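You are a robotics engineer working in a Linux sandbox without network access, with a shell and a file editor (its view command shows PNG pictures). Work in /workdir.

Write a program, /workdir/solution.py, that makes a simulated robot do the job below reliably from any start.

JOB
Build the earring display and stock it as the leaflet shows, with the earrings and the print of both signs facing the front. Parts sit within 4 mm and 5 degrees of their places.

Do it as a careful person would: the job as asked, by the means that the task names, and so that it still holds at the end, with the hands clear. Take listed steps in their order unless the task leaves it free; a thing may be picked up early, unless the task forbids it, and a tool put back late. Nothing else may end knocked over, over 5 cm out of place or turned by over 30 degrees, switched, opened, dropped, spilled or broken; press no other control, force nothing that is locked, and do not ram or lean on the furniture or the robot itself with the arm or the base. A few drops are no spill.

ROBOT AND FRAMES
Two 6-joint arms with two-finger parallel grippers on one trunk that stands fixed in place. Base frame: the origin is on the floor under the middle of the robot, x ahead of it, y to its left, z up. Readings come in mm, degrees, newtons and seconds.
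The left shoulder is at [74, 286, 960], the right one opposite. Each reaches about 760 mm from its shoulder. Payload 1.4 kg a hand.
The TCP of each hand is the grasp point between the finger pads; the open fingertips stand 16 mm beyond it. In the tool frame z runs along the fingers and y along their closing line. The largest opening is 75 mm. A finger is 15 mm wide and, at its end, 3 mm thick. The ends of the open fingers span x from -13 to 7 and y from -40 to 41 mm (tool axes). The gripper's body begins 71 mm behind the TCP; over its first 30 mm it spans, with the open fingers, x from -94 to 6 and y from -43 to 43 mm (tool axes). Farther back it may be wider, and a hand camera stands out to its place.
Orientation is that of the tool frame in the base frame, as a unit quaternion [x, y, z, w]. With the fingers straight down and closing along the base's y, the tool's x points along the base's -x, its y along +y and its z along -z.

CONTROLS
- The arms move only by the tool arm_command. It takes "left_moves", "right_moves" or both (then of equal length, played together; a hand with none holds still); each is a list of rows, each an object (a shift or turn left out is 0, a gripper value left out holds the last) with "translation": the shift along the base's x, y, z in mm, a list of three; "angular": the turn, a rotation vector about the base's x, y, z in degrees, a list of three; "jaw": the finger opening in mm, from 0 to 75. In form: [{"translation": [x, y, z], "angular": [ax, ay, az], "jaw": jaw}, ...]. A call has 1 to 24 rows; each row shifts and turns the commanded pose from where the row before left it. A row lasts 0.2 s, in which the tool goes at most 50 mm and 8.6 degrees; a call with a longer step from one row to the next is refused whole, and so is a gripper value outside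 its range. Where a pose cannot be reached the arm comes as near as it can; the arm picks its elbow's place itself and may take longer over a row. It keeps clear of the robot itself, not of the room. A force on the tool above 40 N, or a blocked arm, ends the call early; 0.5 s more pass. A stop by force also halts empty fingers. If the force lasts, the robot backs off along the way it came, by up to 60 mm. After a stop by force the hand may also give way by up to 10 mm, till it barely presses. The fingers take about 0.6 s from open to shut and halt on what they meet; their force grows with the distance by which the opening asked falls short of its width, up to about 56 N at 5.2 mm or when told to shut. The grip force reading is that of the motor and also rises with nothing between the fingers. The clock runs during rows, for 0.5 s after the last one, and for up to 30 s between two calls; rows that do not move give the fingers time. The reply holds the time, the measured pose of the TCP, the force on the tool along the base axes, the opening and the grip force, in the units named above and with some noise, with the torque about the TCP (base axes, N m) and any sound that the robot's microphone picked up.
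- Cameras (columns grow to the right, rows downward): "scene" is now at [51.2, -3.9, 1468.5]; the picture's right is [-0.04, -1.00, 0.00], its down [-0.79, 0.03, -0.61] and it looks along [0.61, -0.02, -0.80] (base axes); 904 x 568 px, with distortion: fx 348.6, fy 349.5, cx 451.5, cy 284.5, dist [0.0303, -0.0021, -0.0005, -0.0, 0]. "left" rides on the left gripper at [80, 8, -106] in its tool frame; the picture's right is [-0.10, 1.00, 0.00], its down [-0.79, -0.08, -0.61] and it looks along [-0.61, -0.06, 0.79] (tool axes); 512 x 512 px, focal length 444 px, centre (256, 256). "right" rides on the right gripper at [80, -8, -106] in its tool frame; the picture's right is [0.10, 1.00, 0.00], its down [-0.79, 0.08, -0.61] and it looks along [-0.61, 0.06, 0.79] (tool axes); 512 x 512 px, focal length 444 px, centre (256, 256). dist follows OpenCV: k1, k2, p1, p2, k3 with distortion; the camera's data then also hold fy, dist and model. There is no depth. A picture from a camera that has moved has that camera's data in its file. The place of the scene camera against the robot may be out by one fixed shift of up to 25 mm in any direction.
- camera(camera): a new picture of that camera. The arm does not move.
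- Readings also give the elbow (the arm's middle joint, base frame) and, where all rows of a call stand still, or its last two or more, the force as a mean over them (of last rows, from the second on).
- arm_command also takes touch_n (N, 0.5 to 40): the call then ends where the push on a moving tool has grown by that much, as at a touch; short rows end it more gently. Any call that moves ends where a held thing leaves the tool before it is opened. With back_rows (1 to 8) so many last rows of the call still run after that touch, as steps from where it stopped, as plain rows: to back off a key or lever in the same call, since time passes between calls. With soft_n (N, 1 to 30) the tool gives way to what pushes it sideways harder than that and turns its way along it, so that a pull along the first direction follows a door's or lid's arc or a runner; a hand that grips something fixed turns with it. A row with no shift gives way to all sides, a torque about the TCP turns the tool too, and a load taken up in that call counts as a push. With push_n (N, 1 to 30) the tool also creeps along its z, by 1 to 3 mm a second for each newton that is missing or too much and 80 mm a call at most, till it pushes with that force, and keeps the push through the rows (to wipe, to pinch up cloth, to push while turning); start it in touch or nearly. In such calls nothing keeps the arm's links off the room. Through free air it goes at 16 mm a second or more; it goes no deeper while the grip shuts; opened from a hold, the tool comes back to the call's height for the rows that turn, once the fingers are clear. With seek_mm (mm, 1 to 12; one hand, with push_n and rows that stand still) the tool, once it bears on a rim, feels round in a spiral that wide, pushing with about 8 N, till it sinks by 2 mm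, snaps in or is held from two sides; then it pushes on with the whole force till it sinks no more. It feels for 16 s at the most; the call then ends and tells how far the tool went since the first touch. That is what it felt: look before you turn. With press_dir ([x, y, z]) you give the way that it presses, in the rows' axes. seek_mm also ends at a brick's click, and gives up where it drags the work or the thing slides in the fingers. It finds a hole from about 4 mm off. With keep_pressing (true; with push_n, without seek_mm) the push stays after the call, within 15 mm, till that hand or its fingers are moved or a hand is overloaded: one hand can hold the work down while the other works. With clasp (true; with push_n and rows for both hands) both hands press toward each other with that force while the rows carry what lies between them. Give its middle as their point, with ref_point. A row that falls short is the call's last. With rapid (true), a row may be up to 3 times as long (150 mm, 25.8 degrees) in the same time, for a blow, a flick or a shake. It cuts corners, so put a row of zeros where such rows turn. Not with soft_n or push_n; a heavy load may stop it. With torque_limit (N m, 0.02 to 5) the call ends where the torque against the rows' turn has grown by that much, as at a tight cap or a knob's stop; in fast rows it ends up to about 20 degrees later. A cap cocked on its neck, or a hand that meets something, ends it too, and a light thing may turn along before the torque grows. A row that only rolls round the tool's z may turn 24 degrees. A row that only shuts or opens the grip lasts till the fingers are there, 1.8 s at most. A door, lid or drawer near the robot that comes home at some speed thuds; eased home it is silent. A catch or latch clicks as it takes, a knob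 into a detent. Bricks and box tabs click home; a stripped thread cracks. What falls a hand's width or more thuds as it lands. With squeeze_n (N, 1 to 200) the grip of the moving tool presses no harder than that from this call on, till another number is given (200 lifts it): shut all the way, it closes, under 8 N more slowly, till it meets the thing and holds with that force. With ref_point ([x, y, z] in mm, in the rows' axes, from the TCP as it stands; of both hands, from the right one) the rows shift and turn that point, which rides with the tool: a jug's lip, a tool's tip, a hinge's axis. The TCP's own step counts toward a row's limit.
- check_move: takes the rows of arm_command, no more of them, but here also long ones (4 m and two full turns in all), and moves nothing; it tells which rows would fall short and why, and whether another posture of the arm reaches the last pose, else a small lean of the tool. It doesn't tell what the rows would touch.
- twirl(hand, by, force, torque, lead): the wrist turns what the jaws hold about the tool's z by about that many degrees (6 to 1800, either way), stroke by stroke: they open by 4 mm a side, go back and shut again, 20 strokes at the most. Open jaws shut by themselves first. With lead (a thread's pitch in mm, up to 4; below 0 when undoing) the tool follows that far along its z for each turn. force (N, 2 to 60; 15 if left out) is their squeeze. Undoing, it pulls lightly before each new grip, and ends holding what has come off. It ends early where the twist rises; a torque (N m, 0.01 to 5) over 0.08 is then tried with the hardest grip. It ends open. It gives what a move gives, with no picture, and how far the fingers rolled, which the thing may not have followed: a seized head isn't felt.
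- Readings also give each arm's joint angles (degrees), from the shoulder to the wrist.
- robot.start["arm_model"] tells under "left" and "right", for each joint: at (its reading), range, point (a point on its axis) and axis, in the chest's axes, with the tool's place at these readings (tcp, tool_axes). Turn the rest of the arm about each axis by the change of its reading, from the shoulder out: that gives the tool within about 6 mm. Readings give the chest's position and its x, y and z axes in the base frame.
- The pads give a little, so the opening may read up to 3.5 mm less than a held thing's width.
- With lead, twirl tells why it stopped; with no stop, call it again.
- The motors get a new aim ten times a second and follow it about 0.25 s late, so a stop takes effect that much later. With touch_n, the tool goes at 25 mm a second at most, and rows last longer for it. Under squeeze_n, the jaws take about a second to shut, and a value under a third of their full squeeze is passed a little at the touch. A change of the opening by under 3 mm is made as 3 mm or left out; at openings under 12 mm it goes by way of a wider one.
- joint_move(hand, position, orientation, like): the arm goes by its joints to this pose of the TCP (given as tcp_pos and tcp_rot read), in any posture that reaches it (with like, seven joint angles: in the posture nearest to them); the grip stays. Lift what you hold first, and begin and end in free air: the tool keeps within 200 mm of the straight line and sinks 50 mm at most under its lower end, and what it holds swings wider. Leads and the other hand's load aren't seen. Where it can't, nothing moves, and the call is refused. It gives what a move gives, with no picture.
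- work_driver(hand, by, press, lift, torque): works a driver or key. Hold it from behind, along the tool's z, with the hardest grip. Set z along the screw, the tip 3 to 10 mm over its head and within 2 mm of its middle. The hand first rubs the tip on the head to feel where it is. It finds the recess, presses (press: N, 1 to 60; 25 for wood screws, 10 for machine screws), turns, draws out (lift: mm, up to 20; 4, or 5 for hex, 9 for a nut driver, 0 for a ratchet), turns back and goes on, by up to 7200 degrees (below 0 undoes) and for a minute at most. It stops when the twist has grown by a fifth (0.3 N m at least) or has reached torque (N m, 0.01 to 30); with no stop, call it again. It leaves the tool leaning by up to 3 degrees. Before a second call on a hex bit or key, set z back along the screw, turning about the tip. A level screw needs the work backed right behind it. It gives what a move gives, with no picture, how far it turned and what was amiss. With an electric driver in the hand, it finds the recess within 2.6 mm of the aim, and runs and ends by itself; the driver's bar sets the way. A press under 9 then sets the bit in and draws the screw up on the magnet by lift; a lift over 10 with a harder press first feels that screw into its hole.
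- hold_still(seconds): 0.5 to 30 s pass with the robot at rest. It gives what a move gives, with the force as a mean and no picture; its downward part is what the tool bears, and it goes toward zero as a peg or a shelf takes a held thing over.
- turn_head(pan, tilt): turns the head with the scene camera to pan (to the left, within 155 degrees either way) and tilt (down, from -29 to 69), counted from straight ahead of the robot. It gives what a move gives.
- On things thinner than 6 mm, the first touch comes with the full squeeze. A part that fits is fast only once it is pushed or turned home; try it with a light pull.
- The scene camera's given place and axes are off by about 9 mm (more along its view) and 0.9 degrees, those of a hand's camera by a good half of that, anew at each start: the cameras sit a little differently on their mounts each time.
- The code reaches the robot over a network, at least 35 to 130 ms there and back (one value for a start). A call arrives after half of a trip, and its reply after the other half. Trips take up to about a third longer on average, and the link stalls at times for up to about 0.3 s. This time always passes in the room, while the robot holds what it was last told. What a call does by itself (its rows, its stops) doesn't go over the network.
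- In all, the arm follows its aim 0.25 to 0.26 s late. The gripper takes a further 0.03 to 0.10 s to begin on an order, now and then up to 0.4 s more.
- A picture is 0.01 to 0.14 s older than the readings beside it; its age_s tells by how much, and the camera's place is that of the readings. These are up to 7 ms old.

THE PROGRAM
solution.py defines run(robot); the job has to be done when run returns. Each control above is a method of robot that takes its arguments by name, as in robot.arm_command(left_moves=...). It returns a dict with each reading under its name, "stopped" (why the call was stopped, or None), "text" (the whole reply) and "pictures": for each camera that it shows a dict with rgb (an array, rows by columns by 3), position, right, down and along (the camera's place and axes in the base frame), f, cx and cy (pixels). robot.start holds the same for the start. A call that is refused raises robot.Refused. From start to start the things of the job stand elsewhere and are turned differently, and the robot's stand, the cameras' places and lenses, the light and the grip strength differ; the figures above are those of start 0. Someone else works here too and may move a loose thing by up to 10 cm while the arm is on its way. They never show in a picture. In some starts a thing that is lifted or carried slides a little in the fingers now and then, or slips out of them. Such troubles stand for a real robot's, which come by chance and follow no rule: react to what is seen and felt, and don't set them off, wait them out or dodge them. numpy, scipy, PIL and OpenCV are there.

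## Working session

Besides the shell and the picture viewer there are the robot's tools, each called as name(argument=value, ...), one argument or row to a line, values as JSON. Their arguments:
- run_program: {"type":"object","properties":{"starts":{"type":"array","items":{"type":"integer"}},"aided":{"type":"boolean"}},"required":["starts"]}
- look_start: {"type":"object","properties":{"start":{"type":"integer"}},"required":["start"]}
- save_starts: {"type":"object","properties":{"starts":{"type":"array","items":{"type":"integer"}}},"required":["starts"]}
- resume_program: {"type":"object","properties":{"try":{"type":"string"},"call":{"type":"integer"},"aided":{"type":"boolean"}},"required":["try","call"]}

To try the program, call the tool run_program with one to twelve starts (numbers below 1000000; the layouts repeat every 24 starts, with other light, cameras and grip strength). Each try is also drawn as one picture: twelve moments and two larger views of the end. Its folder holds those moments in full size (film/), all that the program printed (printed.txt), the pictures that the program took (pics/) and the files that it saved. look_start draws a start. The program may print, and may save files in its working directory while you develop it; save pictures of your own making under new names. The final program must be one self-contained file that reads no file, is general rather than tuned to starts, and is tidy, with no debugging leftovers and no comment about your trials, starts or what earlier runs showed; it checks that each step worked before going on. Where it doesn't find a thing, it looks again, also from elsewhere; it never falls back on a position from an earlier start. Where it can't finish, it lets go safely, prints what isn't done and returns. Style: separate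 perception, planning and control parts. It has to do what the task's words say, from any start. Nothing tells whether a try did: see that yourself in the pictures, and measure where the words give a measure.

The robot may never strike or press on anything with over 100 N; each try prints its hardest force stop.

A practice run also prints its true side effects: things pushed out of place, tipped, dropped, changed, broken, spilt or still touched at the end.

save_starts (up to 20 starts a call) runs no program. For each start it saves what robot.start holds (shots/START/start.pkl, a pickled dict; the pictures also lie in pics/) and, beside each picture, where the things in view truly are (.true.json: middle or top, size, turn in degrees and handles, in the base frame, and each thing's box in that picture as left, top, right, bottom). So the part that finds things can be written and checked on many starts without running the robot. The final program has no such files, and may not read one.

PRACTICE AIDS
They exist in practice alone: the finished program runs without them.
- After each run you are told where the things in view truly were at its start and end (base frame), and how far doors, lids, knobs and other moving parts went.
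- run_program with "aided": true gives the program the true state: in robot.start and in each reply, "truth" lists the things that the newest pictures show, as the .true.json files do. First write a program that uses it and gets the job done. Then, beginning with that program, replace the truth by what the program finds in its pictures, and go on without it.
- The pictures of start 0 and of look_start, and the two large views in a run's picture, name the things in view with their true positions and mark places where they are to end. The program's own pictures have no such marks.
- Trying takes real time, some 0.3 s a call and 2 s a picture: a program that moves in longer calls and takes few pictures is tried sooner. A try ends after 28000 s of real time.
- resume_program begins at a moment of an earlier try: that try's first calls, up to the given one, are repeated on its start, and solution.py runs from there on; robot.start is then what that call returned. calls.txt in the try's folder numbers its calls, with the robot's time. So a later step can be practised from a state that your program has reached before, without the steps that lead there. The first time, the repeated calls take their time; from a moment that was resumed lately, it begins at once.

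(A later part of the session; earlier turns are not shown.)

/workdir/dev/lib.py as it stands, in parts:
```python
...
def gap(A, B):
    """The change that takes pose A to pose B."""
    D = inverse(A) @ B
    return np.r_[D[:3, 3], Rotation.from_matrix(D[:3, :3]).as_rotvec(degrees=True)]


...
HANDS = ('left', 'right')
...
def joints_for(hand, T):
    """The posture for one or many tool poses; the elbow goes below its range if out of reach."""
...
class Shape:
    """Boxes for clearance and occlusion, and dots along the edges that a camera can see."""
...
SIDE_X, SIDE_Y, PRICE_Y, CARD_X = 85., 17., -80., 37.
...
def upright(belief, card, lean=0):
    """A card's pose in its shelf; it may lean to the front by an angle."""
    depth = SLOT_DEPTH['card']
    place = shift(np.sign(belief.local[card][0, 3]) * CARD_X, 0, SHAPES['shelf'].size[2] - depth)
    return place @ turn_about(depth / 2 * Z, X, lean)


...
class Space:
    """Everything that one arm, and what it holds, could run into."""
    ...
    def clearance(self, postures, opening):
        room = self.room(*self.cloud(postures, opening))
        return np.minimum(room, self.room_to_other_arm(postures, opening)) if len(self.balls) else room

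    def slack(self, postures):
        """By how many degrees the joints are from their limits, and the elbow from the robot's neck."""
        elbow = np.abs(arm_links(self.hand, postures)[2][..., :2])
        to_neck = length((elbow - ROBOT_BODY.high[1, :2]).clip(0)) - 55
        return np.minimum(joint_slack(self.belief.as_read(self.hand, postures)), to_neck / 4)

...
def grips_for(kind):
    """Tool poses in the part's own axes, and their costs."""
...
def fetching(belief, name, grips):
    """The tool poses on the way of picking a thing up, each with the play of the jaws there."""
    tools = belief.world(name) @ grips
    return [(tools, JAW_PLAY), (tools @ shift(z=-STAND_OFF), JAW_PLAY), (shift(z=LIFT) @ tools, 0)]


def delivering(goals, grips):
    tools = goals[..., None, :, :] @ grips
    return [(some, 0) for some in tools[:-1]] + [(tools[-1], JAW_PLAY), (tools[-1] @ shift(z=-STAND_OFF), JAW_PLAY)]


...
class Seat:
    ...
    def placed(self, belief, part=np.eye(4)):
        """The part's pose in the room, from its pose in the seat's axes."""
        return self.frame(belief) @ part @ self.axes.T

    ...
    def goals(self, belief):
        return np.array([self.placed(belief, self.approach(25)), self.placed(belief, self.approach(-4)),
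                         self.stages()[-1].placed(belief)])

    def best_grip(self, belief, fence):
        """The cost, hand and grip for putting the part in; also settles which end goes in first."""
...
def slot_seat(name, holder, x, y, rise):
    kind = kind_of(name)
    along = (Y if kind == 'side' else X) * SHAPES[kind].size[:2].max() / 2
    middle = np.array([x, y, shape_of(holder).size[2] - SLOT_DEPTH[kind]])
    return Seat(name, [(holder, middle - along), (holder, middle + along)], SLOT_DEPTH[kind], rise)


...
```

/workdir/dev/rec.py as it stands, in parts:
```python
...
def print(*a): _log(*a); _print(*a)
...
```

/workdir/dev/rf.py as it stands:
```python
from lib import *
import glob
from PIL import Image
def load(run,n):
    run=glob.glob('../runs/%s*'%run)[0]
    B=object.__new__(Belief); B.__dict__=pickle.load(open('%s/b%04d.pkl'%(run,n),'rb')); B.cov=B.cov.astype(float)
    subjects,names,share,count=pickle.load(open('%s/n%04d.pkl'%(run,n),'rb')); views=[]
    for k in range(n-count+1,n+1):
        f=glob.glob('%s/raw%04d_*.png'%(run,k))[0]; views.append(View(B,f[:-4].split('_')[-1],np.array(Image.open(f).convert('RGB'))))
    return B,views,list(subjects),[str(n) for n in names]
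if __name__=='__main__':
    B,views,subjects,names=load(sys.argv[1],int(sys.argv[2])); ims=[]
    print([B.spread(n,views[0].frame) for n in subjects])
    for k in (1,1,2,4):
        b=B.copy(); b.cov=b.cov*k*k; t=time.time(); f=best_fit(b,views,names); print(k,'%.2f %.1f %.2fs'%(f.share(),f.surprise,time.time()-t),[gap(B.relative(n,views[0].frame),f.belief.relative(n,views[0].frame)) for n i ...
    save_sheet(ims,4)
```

```bash
cd /workdir/dev; cat > y1.py <<'E'
from rf import *
B,views,subjects,names=load('035_start47',478)
fence=Shape([((720,-2000,0),(2000,2000,2000))],[])
print(gap(upright(B,'card 6'),B.local['card 6']))
seat=slot_seat('card 6','shelf 3',CARD_X*np.sign(-B.local['card 3'][0,3]),0,11)
print(seat.placed(B)[:3,3])
poses,costs=grips_for('card')
for lean in (None,6,0,-6):
  if lean is not None: B.local['card 6']=upright(B,'card 6',lean)
  print('lean',lean,seat.best_grip(B,fence)[:2])
  for hand in HANDS:
    sp=Space(B,hand,fence,ignore=['card 6'],alone=True)
    st=fetching(B,'card 6',poses)+delivering(seat.goals(B),poses)
    R=np.array([sp.clearance(joints_for(hand,t),2+p) for t,p in st]); S=np.array([sp.slack(joints_for(hand,t)) for t,p in st])
    m=np.minimum(R.min(0)-3.5,S.min(0)-1.5); k=m.argmax()
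    print(hand,m[k].round(1),R[:,k].round(1),S[:,k].round(1),poses[k][:3,2].round(2))
E
python3 y1.py
```

```text
[ 1.23  0.53  0.97  0.62 -0.35  0.1 ]
[411.7   63.24 825.16]
lean None [np.float64(3.7068730946049877), 'left']
left 6.7 [11.  18.6 23.8 28.3 19.3 10.2 17.5] [35.  37.3 35.6 21.4 21.4 33.4 32.3] [ 0.83  0.   -0.56]
right 2.2 [ 6.7 19.3 24.3 28.6 17.1  5.7 15.2] [30.2 32.5 31.   8.3 14.3 26.5 27.7] [-0.53 -0.   -0.85]
lean 6 [np.float64(3.406444055600437), 'left']
left 6.7 [15.9 23.2 26.8 28.3 19.3 10.2 17.5] [34.7 37.5 35.8 21.4 21.4 33.4 32.3] [ 0.83  0.   -0.56]
right 2.2 [16.4 28.7 31.4 28.6 17.1  5.7 15.2] [30.2 33.1 31.4  8.3 14.3 26.5 27.7] [-0.53 -0.   -0.85]
lean 0 [np.float64(3.8138973433232692), 'left']
left 6.7 [10.6 17.8 24.2 28.3 19.3 10.2 17.5] [35.1 37.3 35.6 21.4 21.4 33.4 32.3] [ 0.83  0.   -0.56]
right 2.2 [ 5.7 18.1 23.5 28.6 17.1  5.7 15.2] [30.2 32.4 31.   8.3 14.3 26.5 27.7] [-0.53 -0.   -0.85]
lean -6 [np.float64(inf), 'left']
left -1.3 [ 2.2 12.8 18.4 28.3 19.3 10.2 17.5] [35.7 34.7 35.8 21.4 21.4 33.4 32.3] [ 0.83  0.   -0.56]
right -2.9 [ 0.6  9.8 17.3 28.6 18.   1.5 12.1] [33.5 35.5 33.9 23.8 26.1 28.9 30.6] [-0.64 -0.   -0.77]
```

```bash
cd /workdir/dev; grep -E "LEANS|STAND|Setback|slipped|LOST" ../runs/035_start36/say.txt | cut -c1-250; echo; grep -E "LEANS|STAND|Setback|slipped|LOST" ../runs/035_start38/say.txt | cut -c1-250
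```

```text
734 LEANS [5.9, 5.8, 6.1, 6.1, -0.2, 5.7] ['/6', '/6', '/6', '/6', '/0', '/6']
734 STAND card 2 left 1.88 [0.,-3.6,65.4] [0.,0.3,-0.9]
774 STAND card 1 left 1.71 [0.,-3.6,65.4] [0.,0.3,-0.9]
810 STAND card 3 left 1.73 [0.,-1.5,65.9] [0.,0.1,-1.]
891 STAND card 6 left 1.68 [0.,-1.5,65.9] [0.,0.1,-1.]
929 STAND card 4 left 1.78 [0.,0.,66.] [0.,0.,-1.]
971 LEANS [2.0, 2.2, -5.8, 2.2, 6.3, 2.0] ['/1', '/2', '/6', '/2', '/6', '/1']
971 STAND card 5 left 1.57 [0.,0.,66.] [0.,0.,-1.]
1005 STAND card 3 left 1.71 [0.,-1.5,65.9] [0.,0.1,-1.]
1033 LEANS [0.0, 2.3, 2.1, 6.3, 1.9, 1.7] ['/0', '/2', '/2', '/6', '/2', '/1']
1033 STAND card 4 left 1.69 [0.,0.,66.] [0.,0.,-1.]
1099 LEANS [0.3, 6.4, 2.4, 2.0, 6.2, 1.8] ['/0', '/6', '/2', '/2', '/6', '/1']
1099 STAND card 2 left 1.97 [0.,-3.6,65.4] [0.,0.3,-0.9]
1153 STAND card 5 left 1.69 [0.,-3.6,65.4] [0.,0.3,-0.9]
1212 LEANS [0.6, -5.6, 2.5, 2.4, 0.5, 1.8] ['/0', '/6', '/2', '/2', '/0', '/1']
1212 STAND card 2 left 1.99 [0.,-3.6,65.4] [0.,0.3,-0.9]
Setback: some cards keep leaning.
1253 LEANS [0.4, None, 2.4, 2.1, 6.3, 1.7] ['/0', '/0', '/2', '/2', '/6', '/1']
1253 STAND card 2 left 1.95 [0.,-3.6,65.4] [0.,0.3,-0.9]
1268 STAND card 5 left 1.62 [0.,-2.2,65.8] [0.,0.2,-1.]
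1332 LEANS [0.4, 0.4, 2.2, 2.3, 2.1, 1.3] ['/0', '/0', '/2', '/2', '/2', '/1']

Setback: stopped in row 4 (left hand): the held thing left the tool; the commanded pose is now the measured one.
The shelf 2 has slipped out of the hand.
36 LOST shelf 2 [396.5,83.5,824.]
748 LEANS [5.8, 5.6, 5.9, 6.1, 6.0, 5.9] ['/6', '/6', '/6', '/6', '/6', '/6']
748 STAND card 2 right 1.76 [0.,-3.6,65.4] [0.,0.3,-0.9]
801 STAND card 1 left 2.04 [-2.1,-3.8,66.] [0.1,0.3,-0.9]
848 STAND card 3 right 1.81 [0.,-3.6,65.4] [0.,0.3,-0.9]
885 STAND card 6 left 1.81 [0.,-2.9,65.6] [0.,0.3,-1.]
921 STAND card 4 right 1.60 [0.,-0.7,66.] [0.,0.1,-1.]
1011 STAND card 5 left 1.71 [0.,-0.7,66.] [0.,0.1,-1.]
1054 LEANS [6.1, 6.3, 6.3, 5.9, 2.0, -6.0] ['/6', '/6', '/6', '/6', '/2', '/6']
1054 STAND card 1 left 2.06 [-2.1,-3.8,66.] [0.1,0.3,-0.9]
1093 STAND card 2 right 1.83 [0.,-3.6,65.4] [0.,0.3,-0.9]
1155 STAND card 3 right 1.75 [0.,-2.9,65.6] [0.,0.3,-1.]
1229 STAND card 4 right 1.61 [0.,-0.7,66.] [0.,0.1,-1.]
1264 STAND card 6 left 1.83 [0.,-2.9,65.6] [0.,0.3,-1.]
1303 LEANS [4.2, 1.7, 0.2, 0.6, 2.3, 0.4] ['/4', '/1', '/0', '/0', '/2', '/0']
1303 STAND card 1 left 1.99 [-2.1,-3.8,66.] [0.1,0.3,-0.9]
1340 LEANS [-0.2, 1.7, 0.5, 0.6, 2.3, 0.3] ['/1', '/1', '/0', '/0', '/2', '/0']
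```

```bash
cd /workdir/dev; cat q7.py; python3 q7.py 035_start36 | cut -c1-200 | tail -50
```

```text
from lib import *
import glob,re
run=sys.argv[1]; L=pickle.load(open('/workdir/runs/%s/log.pkl'%run,'rb'))
ev={}; cur=None
for l in open('/workdir/runs/%s/say.txt'%run):
    w=l.split()
    if ' STAND ' in l: ev[int(w[0])]=(int(w[3]),w[4])
first=min(ev); f=[f for f in sorted(glob.glob('/workdir/runs/%s/b[0-9]*.pkl'%run)) if int(f[-8:-4])<=first][-1]
B=object.__new__(Belief); B.__dict__=pickle.load(open(f,'rb'))
P=np.array([carry(B.world(c),30*Z) for c in CARDS]); print([(c[-1],(B.relative(c,'base')[:3,3]).round().astype(int).tolist()) for c in CARDS])
state={}; t0=0
for n,name,kw,r in L:
    if n-1 in ev: cur=ev[n-1]; t0=n-1
    if n<first or name!='camera' or not r.get('truth'): continue
    for k,t in truth_list(r['truth']):
        if k!='card': continue
        i=length(P-t['centre']).argmin()+1; s=state.get(i)
        if s and s[0]!=t['tilt'] and not (cur and cur[0]==i and s[1]>t0) and abs(s[0]-t['tilt'])>1:
            print('card',i,s[0],'->',t['tilt'],'between',s[1],n,'now',cur,'since',t0)
        state[i]=(t['tilt'],n)
[('1', [-37, 50, 127]), ('2', [37, 50, 127]), ('3', [37, 8, 85]), ('4', [38, -35, 43]), ('5', [-36, -35, 43]), ('6', [-37, 7, 85])]
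card 3 0 -> 6 between 889 893 now (6, 'left') since 891
card 5 0 -> 6 between 938 941 now (4, 'left') since 929
card 4 2 -> 6 between 979 983 now (5, 'left') since 971
card 5 2 -> 6 between 1042 1045 now (4, 'left') since 1033
card 2 2 -> 6 between 1042 1045 now (4, 'left') since 1033
card 5 0 -> 6 between 1220 1224 now (2, 'left') since 1212
```

```bash
cd /workdir/dev; python3 q7.py 035_start38 | cut -c1-200 | tail -30; sed -n '/^734 STAND/,$p' ../runs/035_start36/say.txt | awk '$1>=880 && $1<=1060' | cut -c1-110 | tr -s ' ' | paste -sd'|' | cut -c1-6000
```

```text
[('1', [-37, 50, 127]), ('2', [37, 50, 127]), ('3', [37, 8, 85]), ('4', [37, -35, 43]), ('5', [-37, -34, 43]), ('6', [-37, 8, 85])]
card 1 4 -> 6 between 782 784 now (2, 'right') since 748
card 2 3 -> 6 between 831 833 now (1, 'left') since 801
card 1 3 -> 6 between 863 865 now (3, 'right') since 848
card 3 0 -> 6 between 899 901 now (6, 'left') since 885
card 4 0 -> 2 between 1009 1016 now (5, 'left') since 1011
card 4 2 -> 6 between 1032 1034 now (5, 'left') since 1011
880 lean card 3 -3.24 T[397,35,855]/-94/3|880 pushed 1.75|882 lean card 3 -5.15 T[398,35,855]/-94/5|882 pushed 2.90|883 lean card 3 -5.12 T[398,35,855]/-94/5|883 pushed -6.25|885 lean card 3 -1.45 T[396,35,855]/-94/1|885 pushed -3.70|887 lean card 3 0.54 T[395,35,855]/-94/0|887 pushed -2.36|889 lean card 3 0.19 T[395,35,855]/-94/0|890 open|891 STAND card 6 left 1.68 [0.,-1.5,65.9] [0.,0.1,-1.]|893 lean card 6 6.08 T[397,110,855]/-94/6|896 lean card 6 6.06 T[397,110,855]/-94/6|899 lean card 6 6.17 T[397,110,855]/-94/6|903 lean card 6 5.88 T[397,110,855]/-94/6|903 pushed -7.14|905 lean card 6 5.59 T[398,110,855]/-94/5|905 pushed -4.87|907 lean card 6 -0.89 T[401,110,855]/-94/1|907 pushed -0.81|909 lean card 6 -0.96 T[401,110,855]/-94/1|909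 pushed 0.32|911 lean card 6 -2.53 T[401,110,855]/-94/3|911 pushed 1.30|913 lean card 6 -5.51 T[403,110,855]/-94/5|913 pushed 2.15|914 lean card 6 -5.54 T[403,110,855]/-94/5|914 pushed -6.91|916 lean card 6 -4.48 T[402,110,855]/-94/4|916 pushed -5.53|918 lean card 6 -4.76 T[402,110,855]/-94/5|918 pushed -5.68|920 lean card 6 -4.02 T[402,110,855]/-94/4|920 pushed -4.49|922 lean card 6 -3.57 T[402,110,855]/-94/3|922 pushed -3.58|924 lean card 6 -0.94 T[400,110,855]/-94/0|924 pushed -2.36|926 lean card 6 1.60 T[399,110,855]/-94/1|927 open|928 lean card 6 1.56 T[399,110,855]/-94/1|929 STAND card 4 left 1.78 [0.,0.,66.] [0.,0.,-1.]|932 lean card 4 6.17 T[351,38,813]/-94/6|935 lean card 4 6.11 T[351,38,813]/-94/6|938 lean card 4 6.11 T[351,38,813]/-94/6|941 lean card 4 4.86 T[351,38,813]/-93/4|941 pushed -6.16|943 lean card 4 2.88 T[352,38,813]/-93/3|943 pushed -3.39|945 lean card 4 0.24 T[354,38,813]/-93/0|945 pushed -0.63|947 lean card 4 -2.25 T[355,38,813]/-93/3|947 pushed 1.38|949 lean card 4 -5.04 T[356,38,813]/-93/5|949 pushed 1.82|950 lean card 4 -5.14 T[356,38,813]/-93/5|950 pushed -6.17|952 lean card 4 -4.68 T[356,38,813]/-93/5|952 pushed -5.96|954 lean card 4 -4.03 T[355,38,813]/-93/4|954 pushed -4.82|956 lean card 4 -4.10 T[355,38,813]/-93/4|956 pushed -4.49|958 lean card 4 -3.47 T[355,38,813]/-93/4|958 pushed -3.38|960 lean card 4 -2.28 T[355,38,813]/-93/3|960 pushed -2.47|962 lean card 4 None T[352,38,813]/-93/2|962 pushed -1.55|964 lean card 4 2.29 T[352,38,813]/-93/2|964 pushed -0.02|966 lean card 4 2.23 T[352,38,813]/-93/2|967 open|968 lean card 4 2.19 T[352,38,813]/-93/2|971 LEANS [2.0, 2.2, -5.8, 2.2, 6.3, 2.0] ['/1', '/2', '/6', '/2', '/6', '/1']|971 STAND card 5 left 1.57 [0.,0.,66.] [0.,0.,-1.]|973 lean card 5 5.93 T[355,112,813]/-93/6|976 lean card 5 5.96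 T[355,112,813]/-93/6|979 lean card 5 5.79 T[355,112,813]/-93/6|983 lean card 5 1.63 T[357,111,813]/-93/2|983 pushed -3.49|985 lean card 5 1.99 T[357,111,813]/-93/2|985 pushed -2.92|987 lean card 5 -2.41 T[359,111,813]/-93/3|987 pushed 0.49|989 lean card 5 -2.42 T[359,111,813]/-93/3|989 pushed 1.34|991 lean card 5 -5.95 T[361,111,813]/-93/6|991 pushed 2.52|992 lean card 5 -5.95 T[361,111,813]/-93/6|992 pushed -7.53|994 lean card 5 -5.77 T[360,111,813]/-93/5|994 pushed -5.48|996 lean card 5 -4.38 T[360,111,813]/-93/4|996 pushed -4.39|998 lean card 5 -3.64 T[359,111,813]/-93/3|998 pushed -3.56|1000 lean card 5 1.69 T[357,111,813]/-93/2|1000 pushed -2.46|1002 lean card 5 1.75 T[357,111,813]/-93/2|1003 open|1004 lean card 5 1.71 T[357,111,813]/-93/2|1005 STAND card 3 left 1.71 [0.,-1.5,65.9] [0.,0.1,-1.]|1008 lean card 3 -6.12 T[398,35,855]/-94/6|1011 lean card 3 -5.96 T[398,35,855]/-94/6|1014 lean card 3 -5.78 T[398,35,855]/-94/6|1017 lean card 3 -6.06 T[398,35,855]/-94/6|1017 pushed 2.39|1018 lean card 3 -6.04 T[398,35,855]/-94/6|1018 pushed -7.14|1020 lean card 3 -4.04 T[397,35,855]/-94/4|1020 pushed -4.10|1022 lean card 3 -3.59 T[397,35,855]/-94/3|1022 pushed -3.51|1024 lean card 3 -1.98 T[396,35,855]/-94/2|1024 pushed -2.71|1026 lean card 3 1.81 T[394,36,855]/-94/2|1026 pushed -1.84|1028 lean card 3 1.81 T[394,36,855]/-94/2|1029 open|1030 lean card 3 1.81 T[394,36,855]/-94/2|1033 LEANS [0.0, 2.3, 2.1, 6.3, 1.9, 1.7] ['/0', '/2', '/2', '/6', '/2', '/1']|1033 STAND card 4 left 1.69 [0.,0.,66.] [0.,0.,-1.]|1036 lean card 4 6.05 T[351,38,813]/-93/6|1039 lean card 4 5.99 T[351,38,813]/-93/6|1042 lean card 4 5.92 T[351,38,813]/-93/6|1045 lean card 4 3.54 T[352,38,813]/-93/3|1045 pushed -5.14|1047 lean card 4 2.14 T[352,38,813]/-93/2|1047 pushed -2.85|1049 lean card 4 -0.44 T[354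,38,813]/-93/1|1049 pushed 0.48|1051 lean card 4 -2.14 T[354,38,813]/-94/2|1051 pushed 1.78|1053 lean card 4 -2.92 T[355,37,813]/-94/3|1053 pushed 2.08|1055 lean card 4 -5.76 T[356,37,813]/-94/6|1055 pushed 4.04|1056 lean card 4 -5.75 T[356,37,813]/-94/6|1056 pushed -8.65|1058 lean card 4 -4.17 T[355,37,813]/-94/5|1058 pushed -4.93|1060 lean card 4 -4.37 T[355,37,813]/-94/4|1060 pushed -4.25
```

```bash
cd /workdir/dev; cat q1.py; python3 q1.py 035_start36 left 929 946 | cut -c1-220
```

```text
import pickle,sys,numpy as np
L=pickle.load(open('/workdir/runs/%s/log.pkl'%sys.argv[1],'rb')); h=sys.argv[2]; a,b=map(int,sys.argv[3:5]); t0=None
for n,name,kw,r in L:
    if a<=n<=b and "time" in r:
        rows=kw.get(h+'_moves',[]); d=np.sum([x.get('translation',[0,0,0]) for x in rows],0) if rows else ''
        print(n,name[:6],len(rows),[x['jaw'] for x in rows if 'jaw' in x],kw.get('squeeze_n',''),np.round(d,1) if rows else '','t%.1f'%r['time'],r[h+'_tcp_pos'],r[h+'_opening'],r[h+'_gripper_force'])
929 arm_co 9 []  [ 2.5 -0.8 40. ] t1262.3 [398.8, 108.7, 923.1] 25.9 0.1
930 arm_co 1 [25.0] 15 [0 0 0] t1263.3 [398.8, 108.7, 923.2] 25.9 0.2
931 arm_co 13 []  [-44.2 -71.3 -52.2] t1266.5 [352.4, 38.8, 882.0] 25.9 0.0
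933 arm_co 5 []  [ -2.7   3.9 -20.9] t1269.3 [353.5, 40.0, 864.3] 25.9 0.1
934 arm_co 1 []  [ 0.9 -2.2  8.2] t1270.1 [353.3, 40.1, 864.8] 25.9 0.1
936 arm_co 4 []  [ -5.8  -3.  -23.1] t1272.5 [351.0, 36.8, 849.7] 25.9 0.0
937 arm_co 1 []  [4.3 0.2 8.4] t1273.3 [352.3, 37.5, 850.0] 25.9 0.1
939 arm_co 9 []  [-4.6 -0.1  0.1] t1276.8 [347.5, 36.5, 849.7] 25.9 0.1
940 arm_co 1 [6.0] 5 [0 0 0] t1279.0 [347.7, 37.0, 849.8] 6.3 0.0
942 arm_co 7 []  [ 3.5  0.1 -0.1] t1282.0 [350.4, 37.3, 849.7] 6.3 0.1
944 arm_co 7 []  [ 3.5 -0.1 -0.1] t1284.4 [353.6, 37.5, 849.6] 6.3 0.2
946 arm_co 4 []  [ 1.6 -0.2 -0. ] t1286.8 [355.2, 37.0, 849.7] 6.3 0.0
```

```bash
cd /workdir/dev; sed -n '/^748 STAND/,$p' ../runs/035_start38/say.txt | awk '$1>=748 && $1<=1054' | sed -E 's/ +/ /g; s/lean card . //; s/T\[[0-9,-]*\]\/-?[0-9]*//; s/^[0-9]+ pushed/p/' | cut -c1-60 | paste -sd'|' | sed 's/|\([0-9]* STAND\)/\n\1/g'| cut -c1-2500
```

```text
748 STAND card 2 right 1.76 [0.,-3.6,65.4] [0.,0.3,-0.9]|754 5.86 /6|758 5.80 /6|761 5.76 /6|765 5.89 /6|p -7.81|767 4.87 /5|p -4.94|769 1.41 /2|p -1.51|771 -2.27 /2|p 1.24|773 None /6|p 1.41|775 None /6|p 3.43|777 None /6|p 4.06|779 None /7|p 4.43|781 None /8|p 5.38|782 None /8|p -9.58|784 None /6|p -6.01|786 -6.83 /6|p -5.03|788 -6.29 /5|p -4.03|790 -5.10 /5|p -3.12|792 -4.40 /4|p -2.26|794 -3.12 /3|p -1.05|796 1.89 /3|p -0.40|798 1.92 /3|799 open|800 3.43 /3
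801 STAND card 1 left 2.04 [-2.1,-3.8,66.] [0.1,0.3,-0.9]|806 6.41 /6|811 6.37 /6|817 6.40 /6|820 6.33 /6|p -6.38|822 6.10 /6|p -5.02|824 0.32 /1|p -1.19|826 None /2|p 0.83|828 -3.84 /4|p 1.80|830 -5.58 /6|p 2.73|831 -5.55 /6|p -5.75|833 -5.86 /6|p -6.08|835 -5.47 /5|p -4.96|837 -5.25 /5|p -4.53|839 -4.05 /4|p -3.65|841 -2.83 /3|p -2.53|843 0.65 /0|p -1.44|845 -1.37 /2|846 open|847 -2.22 /3
848 STAND card 3 right 1.81 [0.,-3.6,65.4] [0.,0.3,-0.9]|852 5.76 /6|855 5.92 /6|859 5.68 /6|863 5.74 /6|p -5.95|865 3.74 /4|p -3.46|867 -0.63 /0|p -0.17|869 -2.32 /2|p 1.14|871 -5.38 /5|p 2.44|872 -5.36 /5|p -5.77|874 -4.60 /5|p -5.14|876 -4.28 /4|p -4.60|878 -3.81 /4|p -3.87|880 -0.07 /0|p -2.50|882 -0.17 /0|883 open|884 -0.34 /0
885 STAND card 6 left 1.81 [0.,-2.9,65.6] [0.,0.3,-1.]|890 5.83 /6|893 5.98 /6|896 5.98 /6|899 5.88 /6|p -5.79|901 2.80 /3|p -2.75|903 -1.52 /1|p 0.20|905 -2.49 /3|p 1.02|907 -4.61 /5|p 1.94|908 -4.63 /5|p -5.86|910 -4.19 /4|p -5.16|912 -3.65 /4|p -4.25|914 -2.69 /3|p -3.38|916 0.31 /0|p -2.40|918 0.26 /0|919 open|920 None /6
921 STAND card 4 right 1.60 [0.,-0.7,66.] [0.,0.1,-1.]|926 6.05 /6|929 6.14 /6|932 6.17 /6|936 5.45 /5|p -6.29|938 3.35 /3|p -3.45|940 -0.30 /0|p 0.38|942 -1.70 /2|p 1.26|944 -3.36 /3|p 2.41|946 -6.09 /6|p 3.62|947 -6.07 /6|p -8.01|949 -5.96 /6|p -5.87|951 -5.35 /5|p -4.80|953 -4.15 /4|p -3.89|955 -2.61 /3|p -2.67|957 2.07 /2|p -1.98|959 2.10 /2|960 open|961 6.04 /6|964 6.16 /6|p -7.32|966 4.18 /4|p -4.56|968 1.33 /1|p -1.17|970 -1.10 /1|p 1.15|972 -2.76 /3|p 2.09|974 -5.98 /6|p 3.12|975 -6.00 /6|p -8.00|977 -5.55 /6|p -5.30|979 -4.26 /4|p -4.03|981 -3.36 /3|p -3.08|983 1.62 /2|p -2.09|985 2.29 /2|986 open|987 6.16 /6|990 4.29 /4|p -5.44|992 2.66 /3|p -3.35|994 -0.28 /0|p 0.07|996 -1.10 /1|p 1.00|998 -2.70 /3|p 2.03|1000 -5.71 /6|p 2.99|1001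 -5.75 /6|p -6.18|1003 -4.88 /5|p -4.37|1005 -3.70 /4|p -3.40|1007 0.26 /0|p -2.42|1009 0.16 /0|1010 open
1011 STAND card 5 left 1.71 [0.,-0.7,66.] [0.,0.1,-1.]|1016 6.10 /6|1023 6.08 /6|1029 6.15 /6|1032 6.19 /6|p -6.67|1034 4.19 /4|p -3.40|1036 -0.45 /1|p 0.25|1038 -5.42 /5|p 2.01|1039 -5.46 /5|p -6.12|1041 -4.36 /5|p -4.95|1043 -3.24 /3|p -3.36|1045 -3.07 /3|p -2.86|1047 2.15 /2|p -2.19|1049 2.10 /2|1050 open|1051 1.97 /2|1054 LEANS [6.1, 6.3, 6.3, 5.9, 2.0, -6.0] ['/6', '/6', '/6'
1054 STAND card 1 left 2.06 [-2.1,-3.8,66.] [0.1,0.3,-0.9]
```

```bash
cd /workdir/runs; ls -d *start5 *start38; for r in *start5 *start38; do echo == $r; grep -E "INSTALL|PARK|held|LOST|Setback|DRAW" $r/say.txt | sed -E 's/ +/ /g' | awk '/INSTALL|PARK|DRAW/{printf "\n%s %s %s %s:",$1,$2,$3,$4; next} {printf " %s", $0}' | cut -c1-200; done; grep -l "left the tool" */printed.txt
```

```text
026_start5
027_start5
032_start38
035_start38
== 026_start5

22 PARK shelf 1: 35 held 35.20 [1.,-0.,0.2,-0.,0.3,0.1]
43 PARK shelf 2: 58 held 35.20 [1.5,-0.,1.,-0.,0.9,0.2]
124 INSTALL side 2: 135 held 5.50 [-12.5,-0.,-7.,-0.1,0.5,-0.1]
160 INSTALL side 1: 174 held 5.50 [-0.,0.1,-4.5,0.4,0.6,0.1]
201 INSTALL shelf 1: 215 held 36.10 [-1.2,-0.,-12.2,-0.2,0.2,0.2] Setback: stopped in row 1 (left hand): the held thing left the tool; the commanded pose is now the measured one. Setback: the shelf 1 
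== 027_start5

22 PARK shelf 1: 33 held 35.20 [0.9,-0.1,-0.1,-0.,0.5,-0.1]
41 PARK shelf 2: 53 held 35.40 [-3.3,-0.,0.4,0.,0.5,-0.1] Setback: stopped in row 8 (left hand): the held thing left the tool; the commanded pose is now the measured one.
153 INSTALL side 2: 167 held 5.50 [0.2,0.,-0.9,0.3,0.1,0.1]
189 INSTALL side 1: 206 held 5.50 [0.7,0.,-2.2,0.,0.2,0.]
233 INSTALL shelf 1: Setback: the shelf 1 is not in the hand. 252 LOST shelf 1 [445.3,338.,770.9]
257 INSTALL shelf 1: 273 held 35.20 [1.2,0.2,-0.9,0.,0.2,0.3]
350 INSTALL shelf 3: 365 held 35.20 [1.4,-0.1,-1.6,-0.,0.7,-0.]
395 INSTALL shelf 2: 406 held 35.20 [1.6,0.1,-0.3,-0.,0.,-0.1]
442 INSTALL card 2: 457 held 1.10 [0.,0.,0.1,-0.1,0.4,-0.]
478 INSTALL card 1: 492 held 1.10 [-1.5,0.,-2.,-0.1,0.3,0.]
514 INSTALL card 3: 528 held 1.10 [4.4,0.6,-7.2,0.3,1.4,0.9]
561 INSTALL card 6: 573 held 1.10 [0.7,0.,-0.6,-0.2,0.3,-0.1]
596 INSTALL card 4: 611 held 1.10 [0.1,-0.,0.7,-0.2,0.2,-0.]
633 DRAW card 5:
651 INSTALL card 5: 662 held 1.10 [-0.1,0.1,-1.,0.,-0.2,0.]
691 INSTALL price right: 704 held 1.10 [-0.4,-0.,1.9,0.1,0.4,0.1]
733 INSTALL header right: 747 held 4.00 [0.8,-0.1,0.6,0.1,-0.,-0.1] Setback: the card rest has slipped in the hand. Setback: the card 1 is out of reach. Setback: the card 1 is out of reach.
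== 032_start38

22 PARK shelf 1: 36 held 35.10 [1.3,0.2,1.2,-0.,0.5,-0.1] Setback: the base is not at the hand.
117 INSTALL side 2: Setback: the side 2 is not in the hand.
163 INSTALL side 1: 179 held 5.50 [-1.8,0.3,0.1,-0.6,0.4,0.7]
203 INSTALL shelf 2: 217 held 35.10 [-0.8,0.3,2.,-0.,-0.1,0.2]
255 INSTALL shelf 1: 269 held 35.10 [0.1,0.3,0.,-0.1,0.2,-0.]
302 INSTALL shelf 3: 318 held 35.10 [-0.5,0.3,1.3,-0.,0.,0.2] Setback: the shelf 3 does not catch.
== 035_start38

22 PARK shelf 2: 34 held 35.40 [0.3,-0.,1.3,0.,-0.3,-0.1] Setback: stopped in row 4 (left hand): the held thing left the tool; the commanded pose is now the measured one. 36 LOST shelf 2 [396.5,83.5,8
40 PARK shelf 2: 54 held 35.40 [0.3,-0.,0.5,0.,-0.2,-0.2]
105 INSTALL side 2: 117 held 5.50 [0.1,0.,-0.4,0.1,0.,0.]
159 INSTALL side 1: 172 held 5.50 [-2.5,0.,-0.5,0.1,-0.3,0.2]
193 INSTALL shelf 3: 207 held 35.40 [-0.6,0.1,0.3,-0.,-0.1,0.]
253 INSTALL shelf 2: 269 held 35.40 [-1.1,0.1,0.,0.,0.,0.1]
300 INSTALL shelf 1: 316 held 35.10 [0.,0.1,-0.3,0.1,-0.3,0.2]
347 INSTALL card 2: 362 held 1.20 [-0.1,-0.1,1.,0.1,0.2,-0.1]
386 INSTALL card 1: 400 held 1.20 [-0.,-0.1,0.,-0.,0.1,-0.]
423 INSTALL card 3: 434 held 1.20 [-0.4,0.1,1.9,0.,0.3,0.]
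455 INSTALL card 6: 477 held 0.90 [0.8,-0.1,-0.3,0.1,0.1,-0.1]
499 INSTALL card 4: 515 held 0.90 [-1.2,-0.1,-1.,-0.1,-0.4,-0.]
553 DRAW card 5:
586 INSTALL card 5: 603 held 0.90 [1.9,1.1,-3.5,-0.1,-0.5,1.2]
625 INSTALL price right: 636 held 1.20 [0.4,-0.1,2.4,-0.,-0.,-0.]
670 INSTALL header right: 688 held 4.10 [1.3,-0.1,-1.6,0.1,0.4,-0.1]
024_start13/printed.txt
026_start2/printed.txt
026_start5/printed.txt
027_start26/printed.txt
027_start5/printed.txt
035_start38/printed.txt
```

```bash
cd /workdir/runs; for r in 024_start13 026_start2 027_start26; do echo == $r; grep -B2 -A2 "left the tool" $r/say.txt | cut -c1-150; done; sed -n '/^34 held/,/^54 held/p' 035_start38/say.txt | cut -c1-160; cd ../dev; python3 q1.py 035_start38 left 31 37 | cut -c1-200;  sed -n '/^53 held/,+8p' ../runs/027_start5/say.txt | cut -c1-160; python3 q1.py 027_start5 left 50 58; python3 q1.py 027_start5 left 243 252
```

```text
== 024_start13
== 026_start2
150    slide [-8.6,1.4,31.1] lag [-1.7,0.6,13.] F 18.99 slip [-0.,2.2,-0.6] 27.00
153    slide [-5.,0.6,36.3] lag [3.1,-3.3,16.4] F 21.00 slip [-0.3,5.2,3.2] 27.40
Setback: stopped in row 9 (left hand): the held thing left the tool; the commanded pose is now the measured one.
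159 WORKPLACE [514.1,60.1,176.9] [430.,35.,270.] 35
159 RIM left 35 35 [101.8,60.2,27.7] [-0.,0.6,-0.8]
--
183    slide [-9.1,-0.9,38.6] lag [-9.,-1.,18.3] F 21.00 slip [0.,3.,1.8] 27.20
186    slide [-10.4,-1.1,41.7] lag [-6.3,4.,16.7] F 21.00 slip [0.2,-0.,4.5] 26.50
Setback: stopped in row 7 (left hand): the held thing left the tool; the commanded pose is now the measured one.
193 WORKPLACE [511.9,55.3,-128.5] [430.,35.,-90.] 19
193 RIM left 19 19 [-101.8,-43.8,27.7] [-0.,0.6,-0.8]
== 027_start26
727     DONE [0.2,-0.5,0.4] [1.3,-1.6,0.9] [0.2,0.2,0.4] 0.32 T[505,34,958]/-90/0
727 PUSH right 11 11 [6.1,-129.5,23.1] [-0.4,-0.,-0.9]
Setback: stopped in row 23 (right hand): the held thing left the tool; the commanded pose is now the measured one.
   search card rest 0.30 [ 881. -535.   90.]
   search base 0.16 [ 620. -333.   -0.]
34 held 35.40 [0.3,-0.,1.3,0.,-0.3,-0.1]
Setback: stopped in row 4 (left hand): the held thing left the tool; the commanded pose is now the measured one.
The shelf 2 has slipped out of the hand.
36 LOST shelf 2 [396.5,83.5,824.]
   search shelf 2 0.75 [401.  81.  81.]
40 WORKPLACE [613.4,2.3,-93.7] [385.,-10.,-90.] 31
40 PARK shelf 2 [400.6,80.8,81.5] [440.,250.,-105.] left 2.09
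50 close 64.00 [1.4,0.7,0.5,0.3,0.1,-0.5]
54 held 35.40 [0.3,-0.,0.5,0.,-0.2,-0.2]
31 arm_co 1 [0.0] 200 [0 0 0] t60.9 [434.7, 72.8, 758.2] 35.4 50.0
32 arm_co 1 []  [ 3.1 -3.5  8.8] t61.7 [434.6, 72.7, 758.7] 35.4 50.0
33 arm_co 7 []  [ 2.6 -1.9 39.6] t63.7 [433.4, 73.4, 788.0] 35.4 50.2
35 arm_co 24 []  [-40.4 120.1  31.5] t65.7 [388.8, 80.0, 840.5] 0.0 29.5
36 arm_co 1 [0.0] 200 [0 0 0] t66.5 [388.8, 80.1, 840.5] 0.0 29.4
37 arm_co 1 [16.0] 200 [0 0 0] t67.5 [388.9, 80.2, 840.5] 15.9 0.1
53 held 35.40 [-3.3,-0.,0.4,0.,0.5,-0.1]
61 RIM left 52 52 [101.8,36.2,26.1] [-0.,0.5,-0.9]
72    rim [-1.4,-0.4,-1.,-0.1,-0.,-0.2]
76    slide [-37.,-5.7,-1.9] lag [-4.9,3.9,-3.2] F 16.00 slip [-0.2,1.6,-0.2] 26.40
79    slide [-35.9,1.4,-4.] lag [-4.8,2.7,-4.8] F 17.09 slip [0.,0.7,-0.5] 26.40
82    slide [-35.7,0.2,-5.5] lag [-1.,2.5,-4.6] F 18.43 slip [0.,0.6,-0.8] 26.40
85    slide [-39.7,-0.7,-5.4] lag [1.7,4.5,-5.] F 18.85 slip [0.,0.4,-0.8] 26.40
88    slide [2.1,2.2,42.3] lag [0.8,-1.5,13.1] F 18.60 slip [-0.1,1.1,-1.3] 27.30
91    slide [1.,-2.6,36.8] lag [-1.1,-3.3,7.9] F 21.85 slip [0.1,0.2,-1.3] 26.60
50 arm_co 0 [] 200  t83.8 [455.6, 334.7, 794.2] 52.1 0.1
51 arm_co 0 []   t84.5 [455.7, 334.7, 794.3] 52.1 0.0
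52 arm_co 0 []   t86.5 [456.2, 334.8, 794.4] 52.1 0.1
54 arm_co 0 []   t92.1 [456.6, 334.9, 794.9] 52.1 0.0
55 arm_co 0 []   t95.0 [456.6, 335.0, 795.1] 52.1 0.0
56 arm_co 0 []   t96.4 [456.7, 335.1, 795.2] 52.1 0.0
57 arm_co 0 []   t98.1 [456.8, 335.1, 795.3] 52.1 0.1
58 arm_co 0 []   t98.9 [456.9, 335.1, 795.4] 52.1 0.0
243 arm_co 5 []  [  7.7   2.5 -24.2] t339.1 [464.5, 331.5, 769.7] 51.7 0.2
244 arm_co 1 []  [-23.4   5.6 -10.1] t339.9 [463.7, 334.5, 769.2] 51.5 0.0
245 arm_co 1 []  [-4.9 -8.  -4.9] t340.6 [463.6, 331.8, 768.8] 51.5 0.1
246 arm_co 1 []  [-4.4 -0.2 -4.6] t341.4 [463.5, 331.9, 768.6] 51.5 0.0
248 arm_co 1 [0.0] 200 [0 0 0] t342.7 [450.2, 331.0, 767.0] 0.0 36.3
249 arm_co 1 []  [10.9  3.1 21.2] t343.4 [450.4, 331.6, 768.5] 0.0 35.9
250 arm_co 7 []  [ 9.1  1.1 47.8] t345.4 [449.5, 331.3, 796.2] 0.0 36.4
252 arm_co 1 [0.0] 200 [0 0 0] t346.3 [449.8, 331.6, 796.5] 0.0 36.0grep: 024_start13/say.txt: No such file or directory
```

```bash
cd /workdir/dev; cp -r src src_035; grep -n "say(\|note(\|truth(\|tag" src/*.py | cut -c1-170; cat ed.py; cat all.sh; cat fake.py
```

```text
src/e_survey.py:116:        self.note(name, best, spots)
src/e_survey.py:123:    def note(self, *args):
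src/f_planning.py:209:def awkwardness(space, thickness, stages, costs):
src/f_planning.py:212:    postures = [joints_for(space.hand, tools) for tools, _ in stages]
src/f_planning.py:215:    for some, (_, play) in zip(postures, stages):
src/f_planning.py:223:def easiest(belief, fence, name, thickness, poses, stages, costs):
src/f_planning.py:224:    """The cost, hand and tool pose that do best through all stages."""
src/f_planning.py:227:        total = awkwardness(Space(belief, hand, fence, ignore=[name], alone=True), thickness, stages, costs)
src/f_planning.py:266:    stages = [(shift(z=height) @ here @ poses, 3) for height in (0, STAND_OFF)]
src/f_planning.py:267:    stages += [(here @ poses @ turn_about(HUB, Z, roll), FORK_NARROW + 3 - FORK_OPEN) for roll in (-11, 11)]
src/f_planning.py:268:    return easiest(belief, fence, card, FORK_OPEN, poses, stages, np.abs(cases[:, 0]) / 25 + cases[:, 2] / 60)
src/f_seats.py:23:    def stages(self):
src/f_seats.py:91:                         self.stages()[-1].placed(belief)])
src/f_workplace.py:79:        stages = delivering(seat.goals(belief), grips)
src/f_workplace.py:80:        room = np.min([display.room(*hand_cloud(tools, thickness_of(seat.name) + play)) for tools, play in stages], axis=0)
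src/f_workplace.py:82:        tools = inverse(belief.world('base')) @ np.array([tools[able] for tools, _ in stages])
src/h_skills.py:44:        self.note(views, fit, subjects, good)
src/h_skills.py:49:    def note(self, *args):
src/h_skills.py:69:            self.say('close', jaw, gap(grip, belief.relative(hand, name)))
src/h_skills.py:89:            self.say('held', arm.opening, gap(grip, belief.relative(hand, name)))
src/h_skills.py:151:                self.say('LOST', name, self.belief.world(name)[:3, 3])
src/h_skills.py:193:        self.say('      lean', card, lean, self.truth(card))
src/h_skills.py:215:            seat.stages()[-1].bind(belief)
src/h_skills.py:241:    def inspect(self, tag='', sway=1.5):
src/h_skills.py:246:        self.hands.say('   ', tag, self.miss(seat.end), self.miss(-seat.end), gap(np.eye(4), seat.part(belief))[3:], 'lean', np.array(
src/h_skills.py:251:    def steer(self, tag, end, *stages):
src/h_skills.py:252:        """Takes the part through stages of (rows, pose, force at one end), all in the seat's axes, and looks."""
src/h_skills.py:255:        for rows, next_part, next_force in stages:
src/h_skills.py:261:        self.inspect(tag)
src/h_skills.py:271:        for self.seat in seat.stages():
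src/h_skills.py:314:                return hands.say('    DONE', hands.truth(seat.name))
src/h_skills.py:316:            hands.say('    DONE', self.miss(seat.end), self.miss(-seat.end), gap(np.eye(4), seat.part(belief))[3:], frame_lean(belief), hands.truth(se
src/h_skills.py:436:            self.hands.say('      open')
src/h_skills.py:443:            self.hands.say('      pushed', self.forced(way))
src/i_sliding.py:51:        self.hands.say('   slide', way, 'lag', lag, 'F', float(self.friction), 'slip', slip, self.arm.opening)
src/i_sliding.py:98:            hands.say('RIM', hand, count, len(path), grip[:3, 3], grip[:3, 2])
src/i_sliding.py:127:            hands.say('   rim', gap(grip, belief.relative(hand, 'base')))
src/i_sliding.py:141:        hands.say('DRAW', card, hand, cost, grip[:3, 3], grip[:3, 2])
src/i_sliding.py:156:        hands.say('PUSH', hand, count, len(path), hold[:3, 3], hold[:3, 2])
src/j_job.py:76:        hands.say('calibrated', hand, belief.offset[hand], gap(MOUNT[hand], belief.local[hand + ' camera']))
src/j_job.py:86:        self.hands.say('WORKPLACE', path[0], path[-1], len(path))
src/j_job.py:100:                    hands.say('PARK', name, belief.spot(name), spot, hand, cost)
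src/j_job.py:127:            hands.say('INSTALL', seat.name, hand, cost, seat.end, grip[:3, 3], grip[:3, 2])
src/j_job.py:144:            self.hands.say('STAGE')
src/j_job.py:171:        hands.say('LEANS', [lean and round(float(lean), 1) for lean in leans.values()], [hands.truth(card)[-2:] for card in CARDS])
src/j_job.py:176:        self.hands.say('STAND', card, hand, cost, fork[:3, 3], fork[:3, 2])
def sub(f,a,b,c=1):
    f=[n for n in __import__('glob').glob('/workdir/dev/src/'+f+'*')][0]
    s=open(f).read(); assert a in s,(f,a); assert c!=1 or s.count(a)==1,('many',f,a); open(f,'w').write(s.replace(a,b))
export OMP_NUM_THREADS=1 OPENBLAS_NUM_THREADS=1
n=$#; a=(); b=(); i=0; for s in "$@"; do if (( i%2 )); then b+=($s); else a+=($s); fi; i=$((i+1)); done
python3 fake.py ${a[@]} > /tmp/a.txt 2>&1 & python3 fake.py ${b[@]} > /tmp/b.txt 2>&1; wait; cat /tmp/a.txt /tmp/b.txt | sort -n
# kinematic dry run of the planning on the stored layouts
from lay import *
import lib
class FakeBench:
    def __init__(s,B,e,r):
        P=np.vstack([carry(B.world(n),grid(*shape_of(n).bounds.T)) for n in B.things()]); (_,right,_),(back,left,_)=P.min(0),P.max(0)
        s.b=Bench(e,back,max(left+25,r+965),right,740,np.zeros(MAP_SHAPE,bool)|(np.arange(700)<(700-r-985)/2)); 
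class FakeRobot:
    def __init__(s): s.start=None
def make(s):
    B,e,r=belief_of(s); rig=object.__new__(Rig); rig.belief=B; rig.robot=FakeRobot(); rig.grip_force={h:50. for h in HANDS}; rig.tool_reading={}
    for h in HANDS:
        B.offset[h]=RANDOM.normal(0,1,6)*JOINT_OFFSET_SPREAD*.8; B.read[h]=B.as_read(h,PARKED[h]); rig.tool_reading[h]=np.eye(4)
        B.put(h+' arm',None,np.eye(4),JOINT_OFFSET_SPREAD/5); B.put(h+' camera',h,MOUNT[h],MOUNT_SPREAD/10)
    rig.arms={h:Arm(rig,h) for h in HANDS}
    job=object.__new__(Job); job.rig=rig; job.belief=B; job.hands=Hands(rig); job.sliding=Sliding(job.hands); job.bench=FakeBench(B,e,r).b; job.hands.fence=job.bench.fence; job.drawn=False
    return job
LOG=[]
def put_joints(a,q):
    sl=joint_slack(a.belief.as_read(a.hand,np.array(q))).min(); a.belief.read[a.hand]=a.belief.as_read(a.hand,q[-1]); a.belief.read[a.hand]+=q[-1]-a.joints
    if sl<0: LOG.append('LIMIT%s%.0f'%(a.hand[0],sl))
Arm.move=lambda a,q,free=True:put_joints(a,q)
Arm.bear=lambda a,t,l,p:put_joints(a,a.posture_for(np.array(t)))
Arm.relax=lambda a:None
def set_jaw(a,j,squeeze=200): a.jaw=j; a.belief.opening[a.hand]=j if j else {31.:26.5}.get(a.opening,0)
def grips(H,h,n): H.arms[h].jaw=0; H.belief.opening[h]=thickness_of(n); return True
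Hands.grips=grips
Arm.set_jaw=set_jaw
def look(H,cams,*subjects,**k):
    B=H.belief; names=list(dict.fromkeys(n for s in subjects for n in steady_family(B,s)))
    for h in cams:
        B2,c=foresee(B,h,B.true_joints(h),names); B.cov=B2.cov
        if c<15: LOG.append('fewdots%d'%c)
    return True
Hands.look=look; Hands.truth=lambda *a:''
def say(H,*a):
    if a[0] in('INSTALL','STAND','DRAW'): LOG.append('%s%s:%s%.0f'%(a[0][0] if a[0][0]!='I' else '',a[1][:2],a[2][0],a[3]))
    if a[0] in('RIM','PUSH'): LOG.append('%s%s%d'%(a[0],a[1][0],a[2]))
    if a[0] in('PARK','STAGE'): LOG.append(a[0])
    if a[0]=='WORKPLACE': LOG.append(str(a[2].round().astype(int)))
Hands.say=say; lib.card_lean=lambda *a:6.; Rig.wait=lambda *a:0; Arm.creep=lambda a,w:a.glide(pose(w)@a.belief.world(a.hand))
def catch(F,end,attempt): F.arm.glide(F.tool_for(F.seat.approach(7))); F.arm.glide(F.tool_for(np.eye(4)))
Fitting.catch=catch
for s in [int(a) for a in sys.argv[1:]]:
    LOG.clear(); t=time.time(); job=make(s); B=job.belief; col=dict(zip(CARDS,'teal white pink teal pink white'.split())); job.rest_home=B.spot('card rest')
    try:
        job.place_base(seats_in_order(B,col))
        job.seats=seats_in_order(B,col)
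        for seat in job.seats: job.install(seat)
        job.return_rest(); job.leaning_cards()
        for c in CARDS: B.local[c]=upright(B,c,6)
        for c in CARDS: job.stand_up(c)
        for h in HANDS: job.hands.park(h)
    except Setback as e: LOG.append('FAIL '+str(e)); pickle.dump((B.__dict__,job.bench),open('/tmp/fail%d.pkl'%s,'wb'))
    print(s,' '.join(LOG),'t%.0f'%(time.time()-t),flush=True)
```

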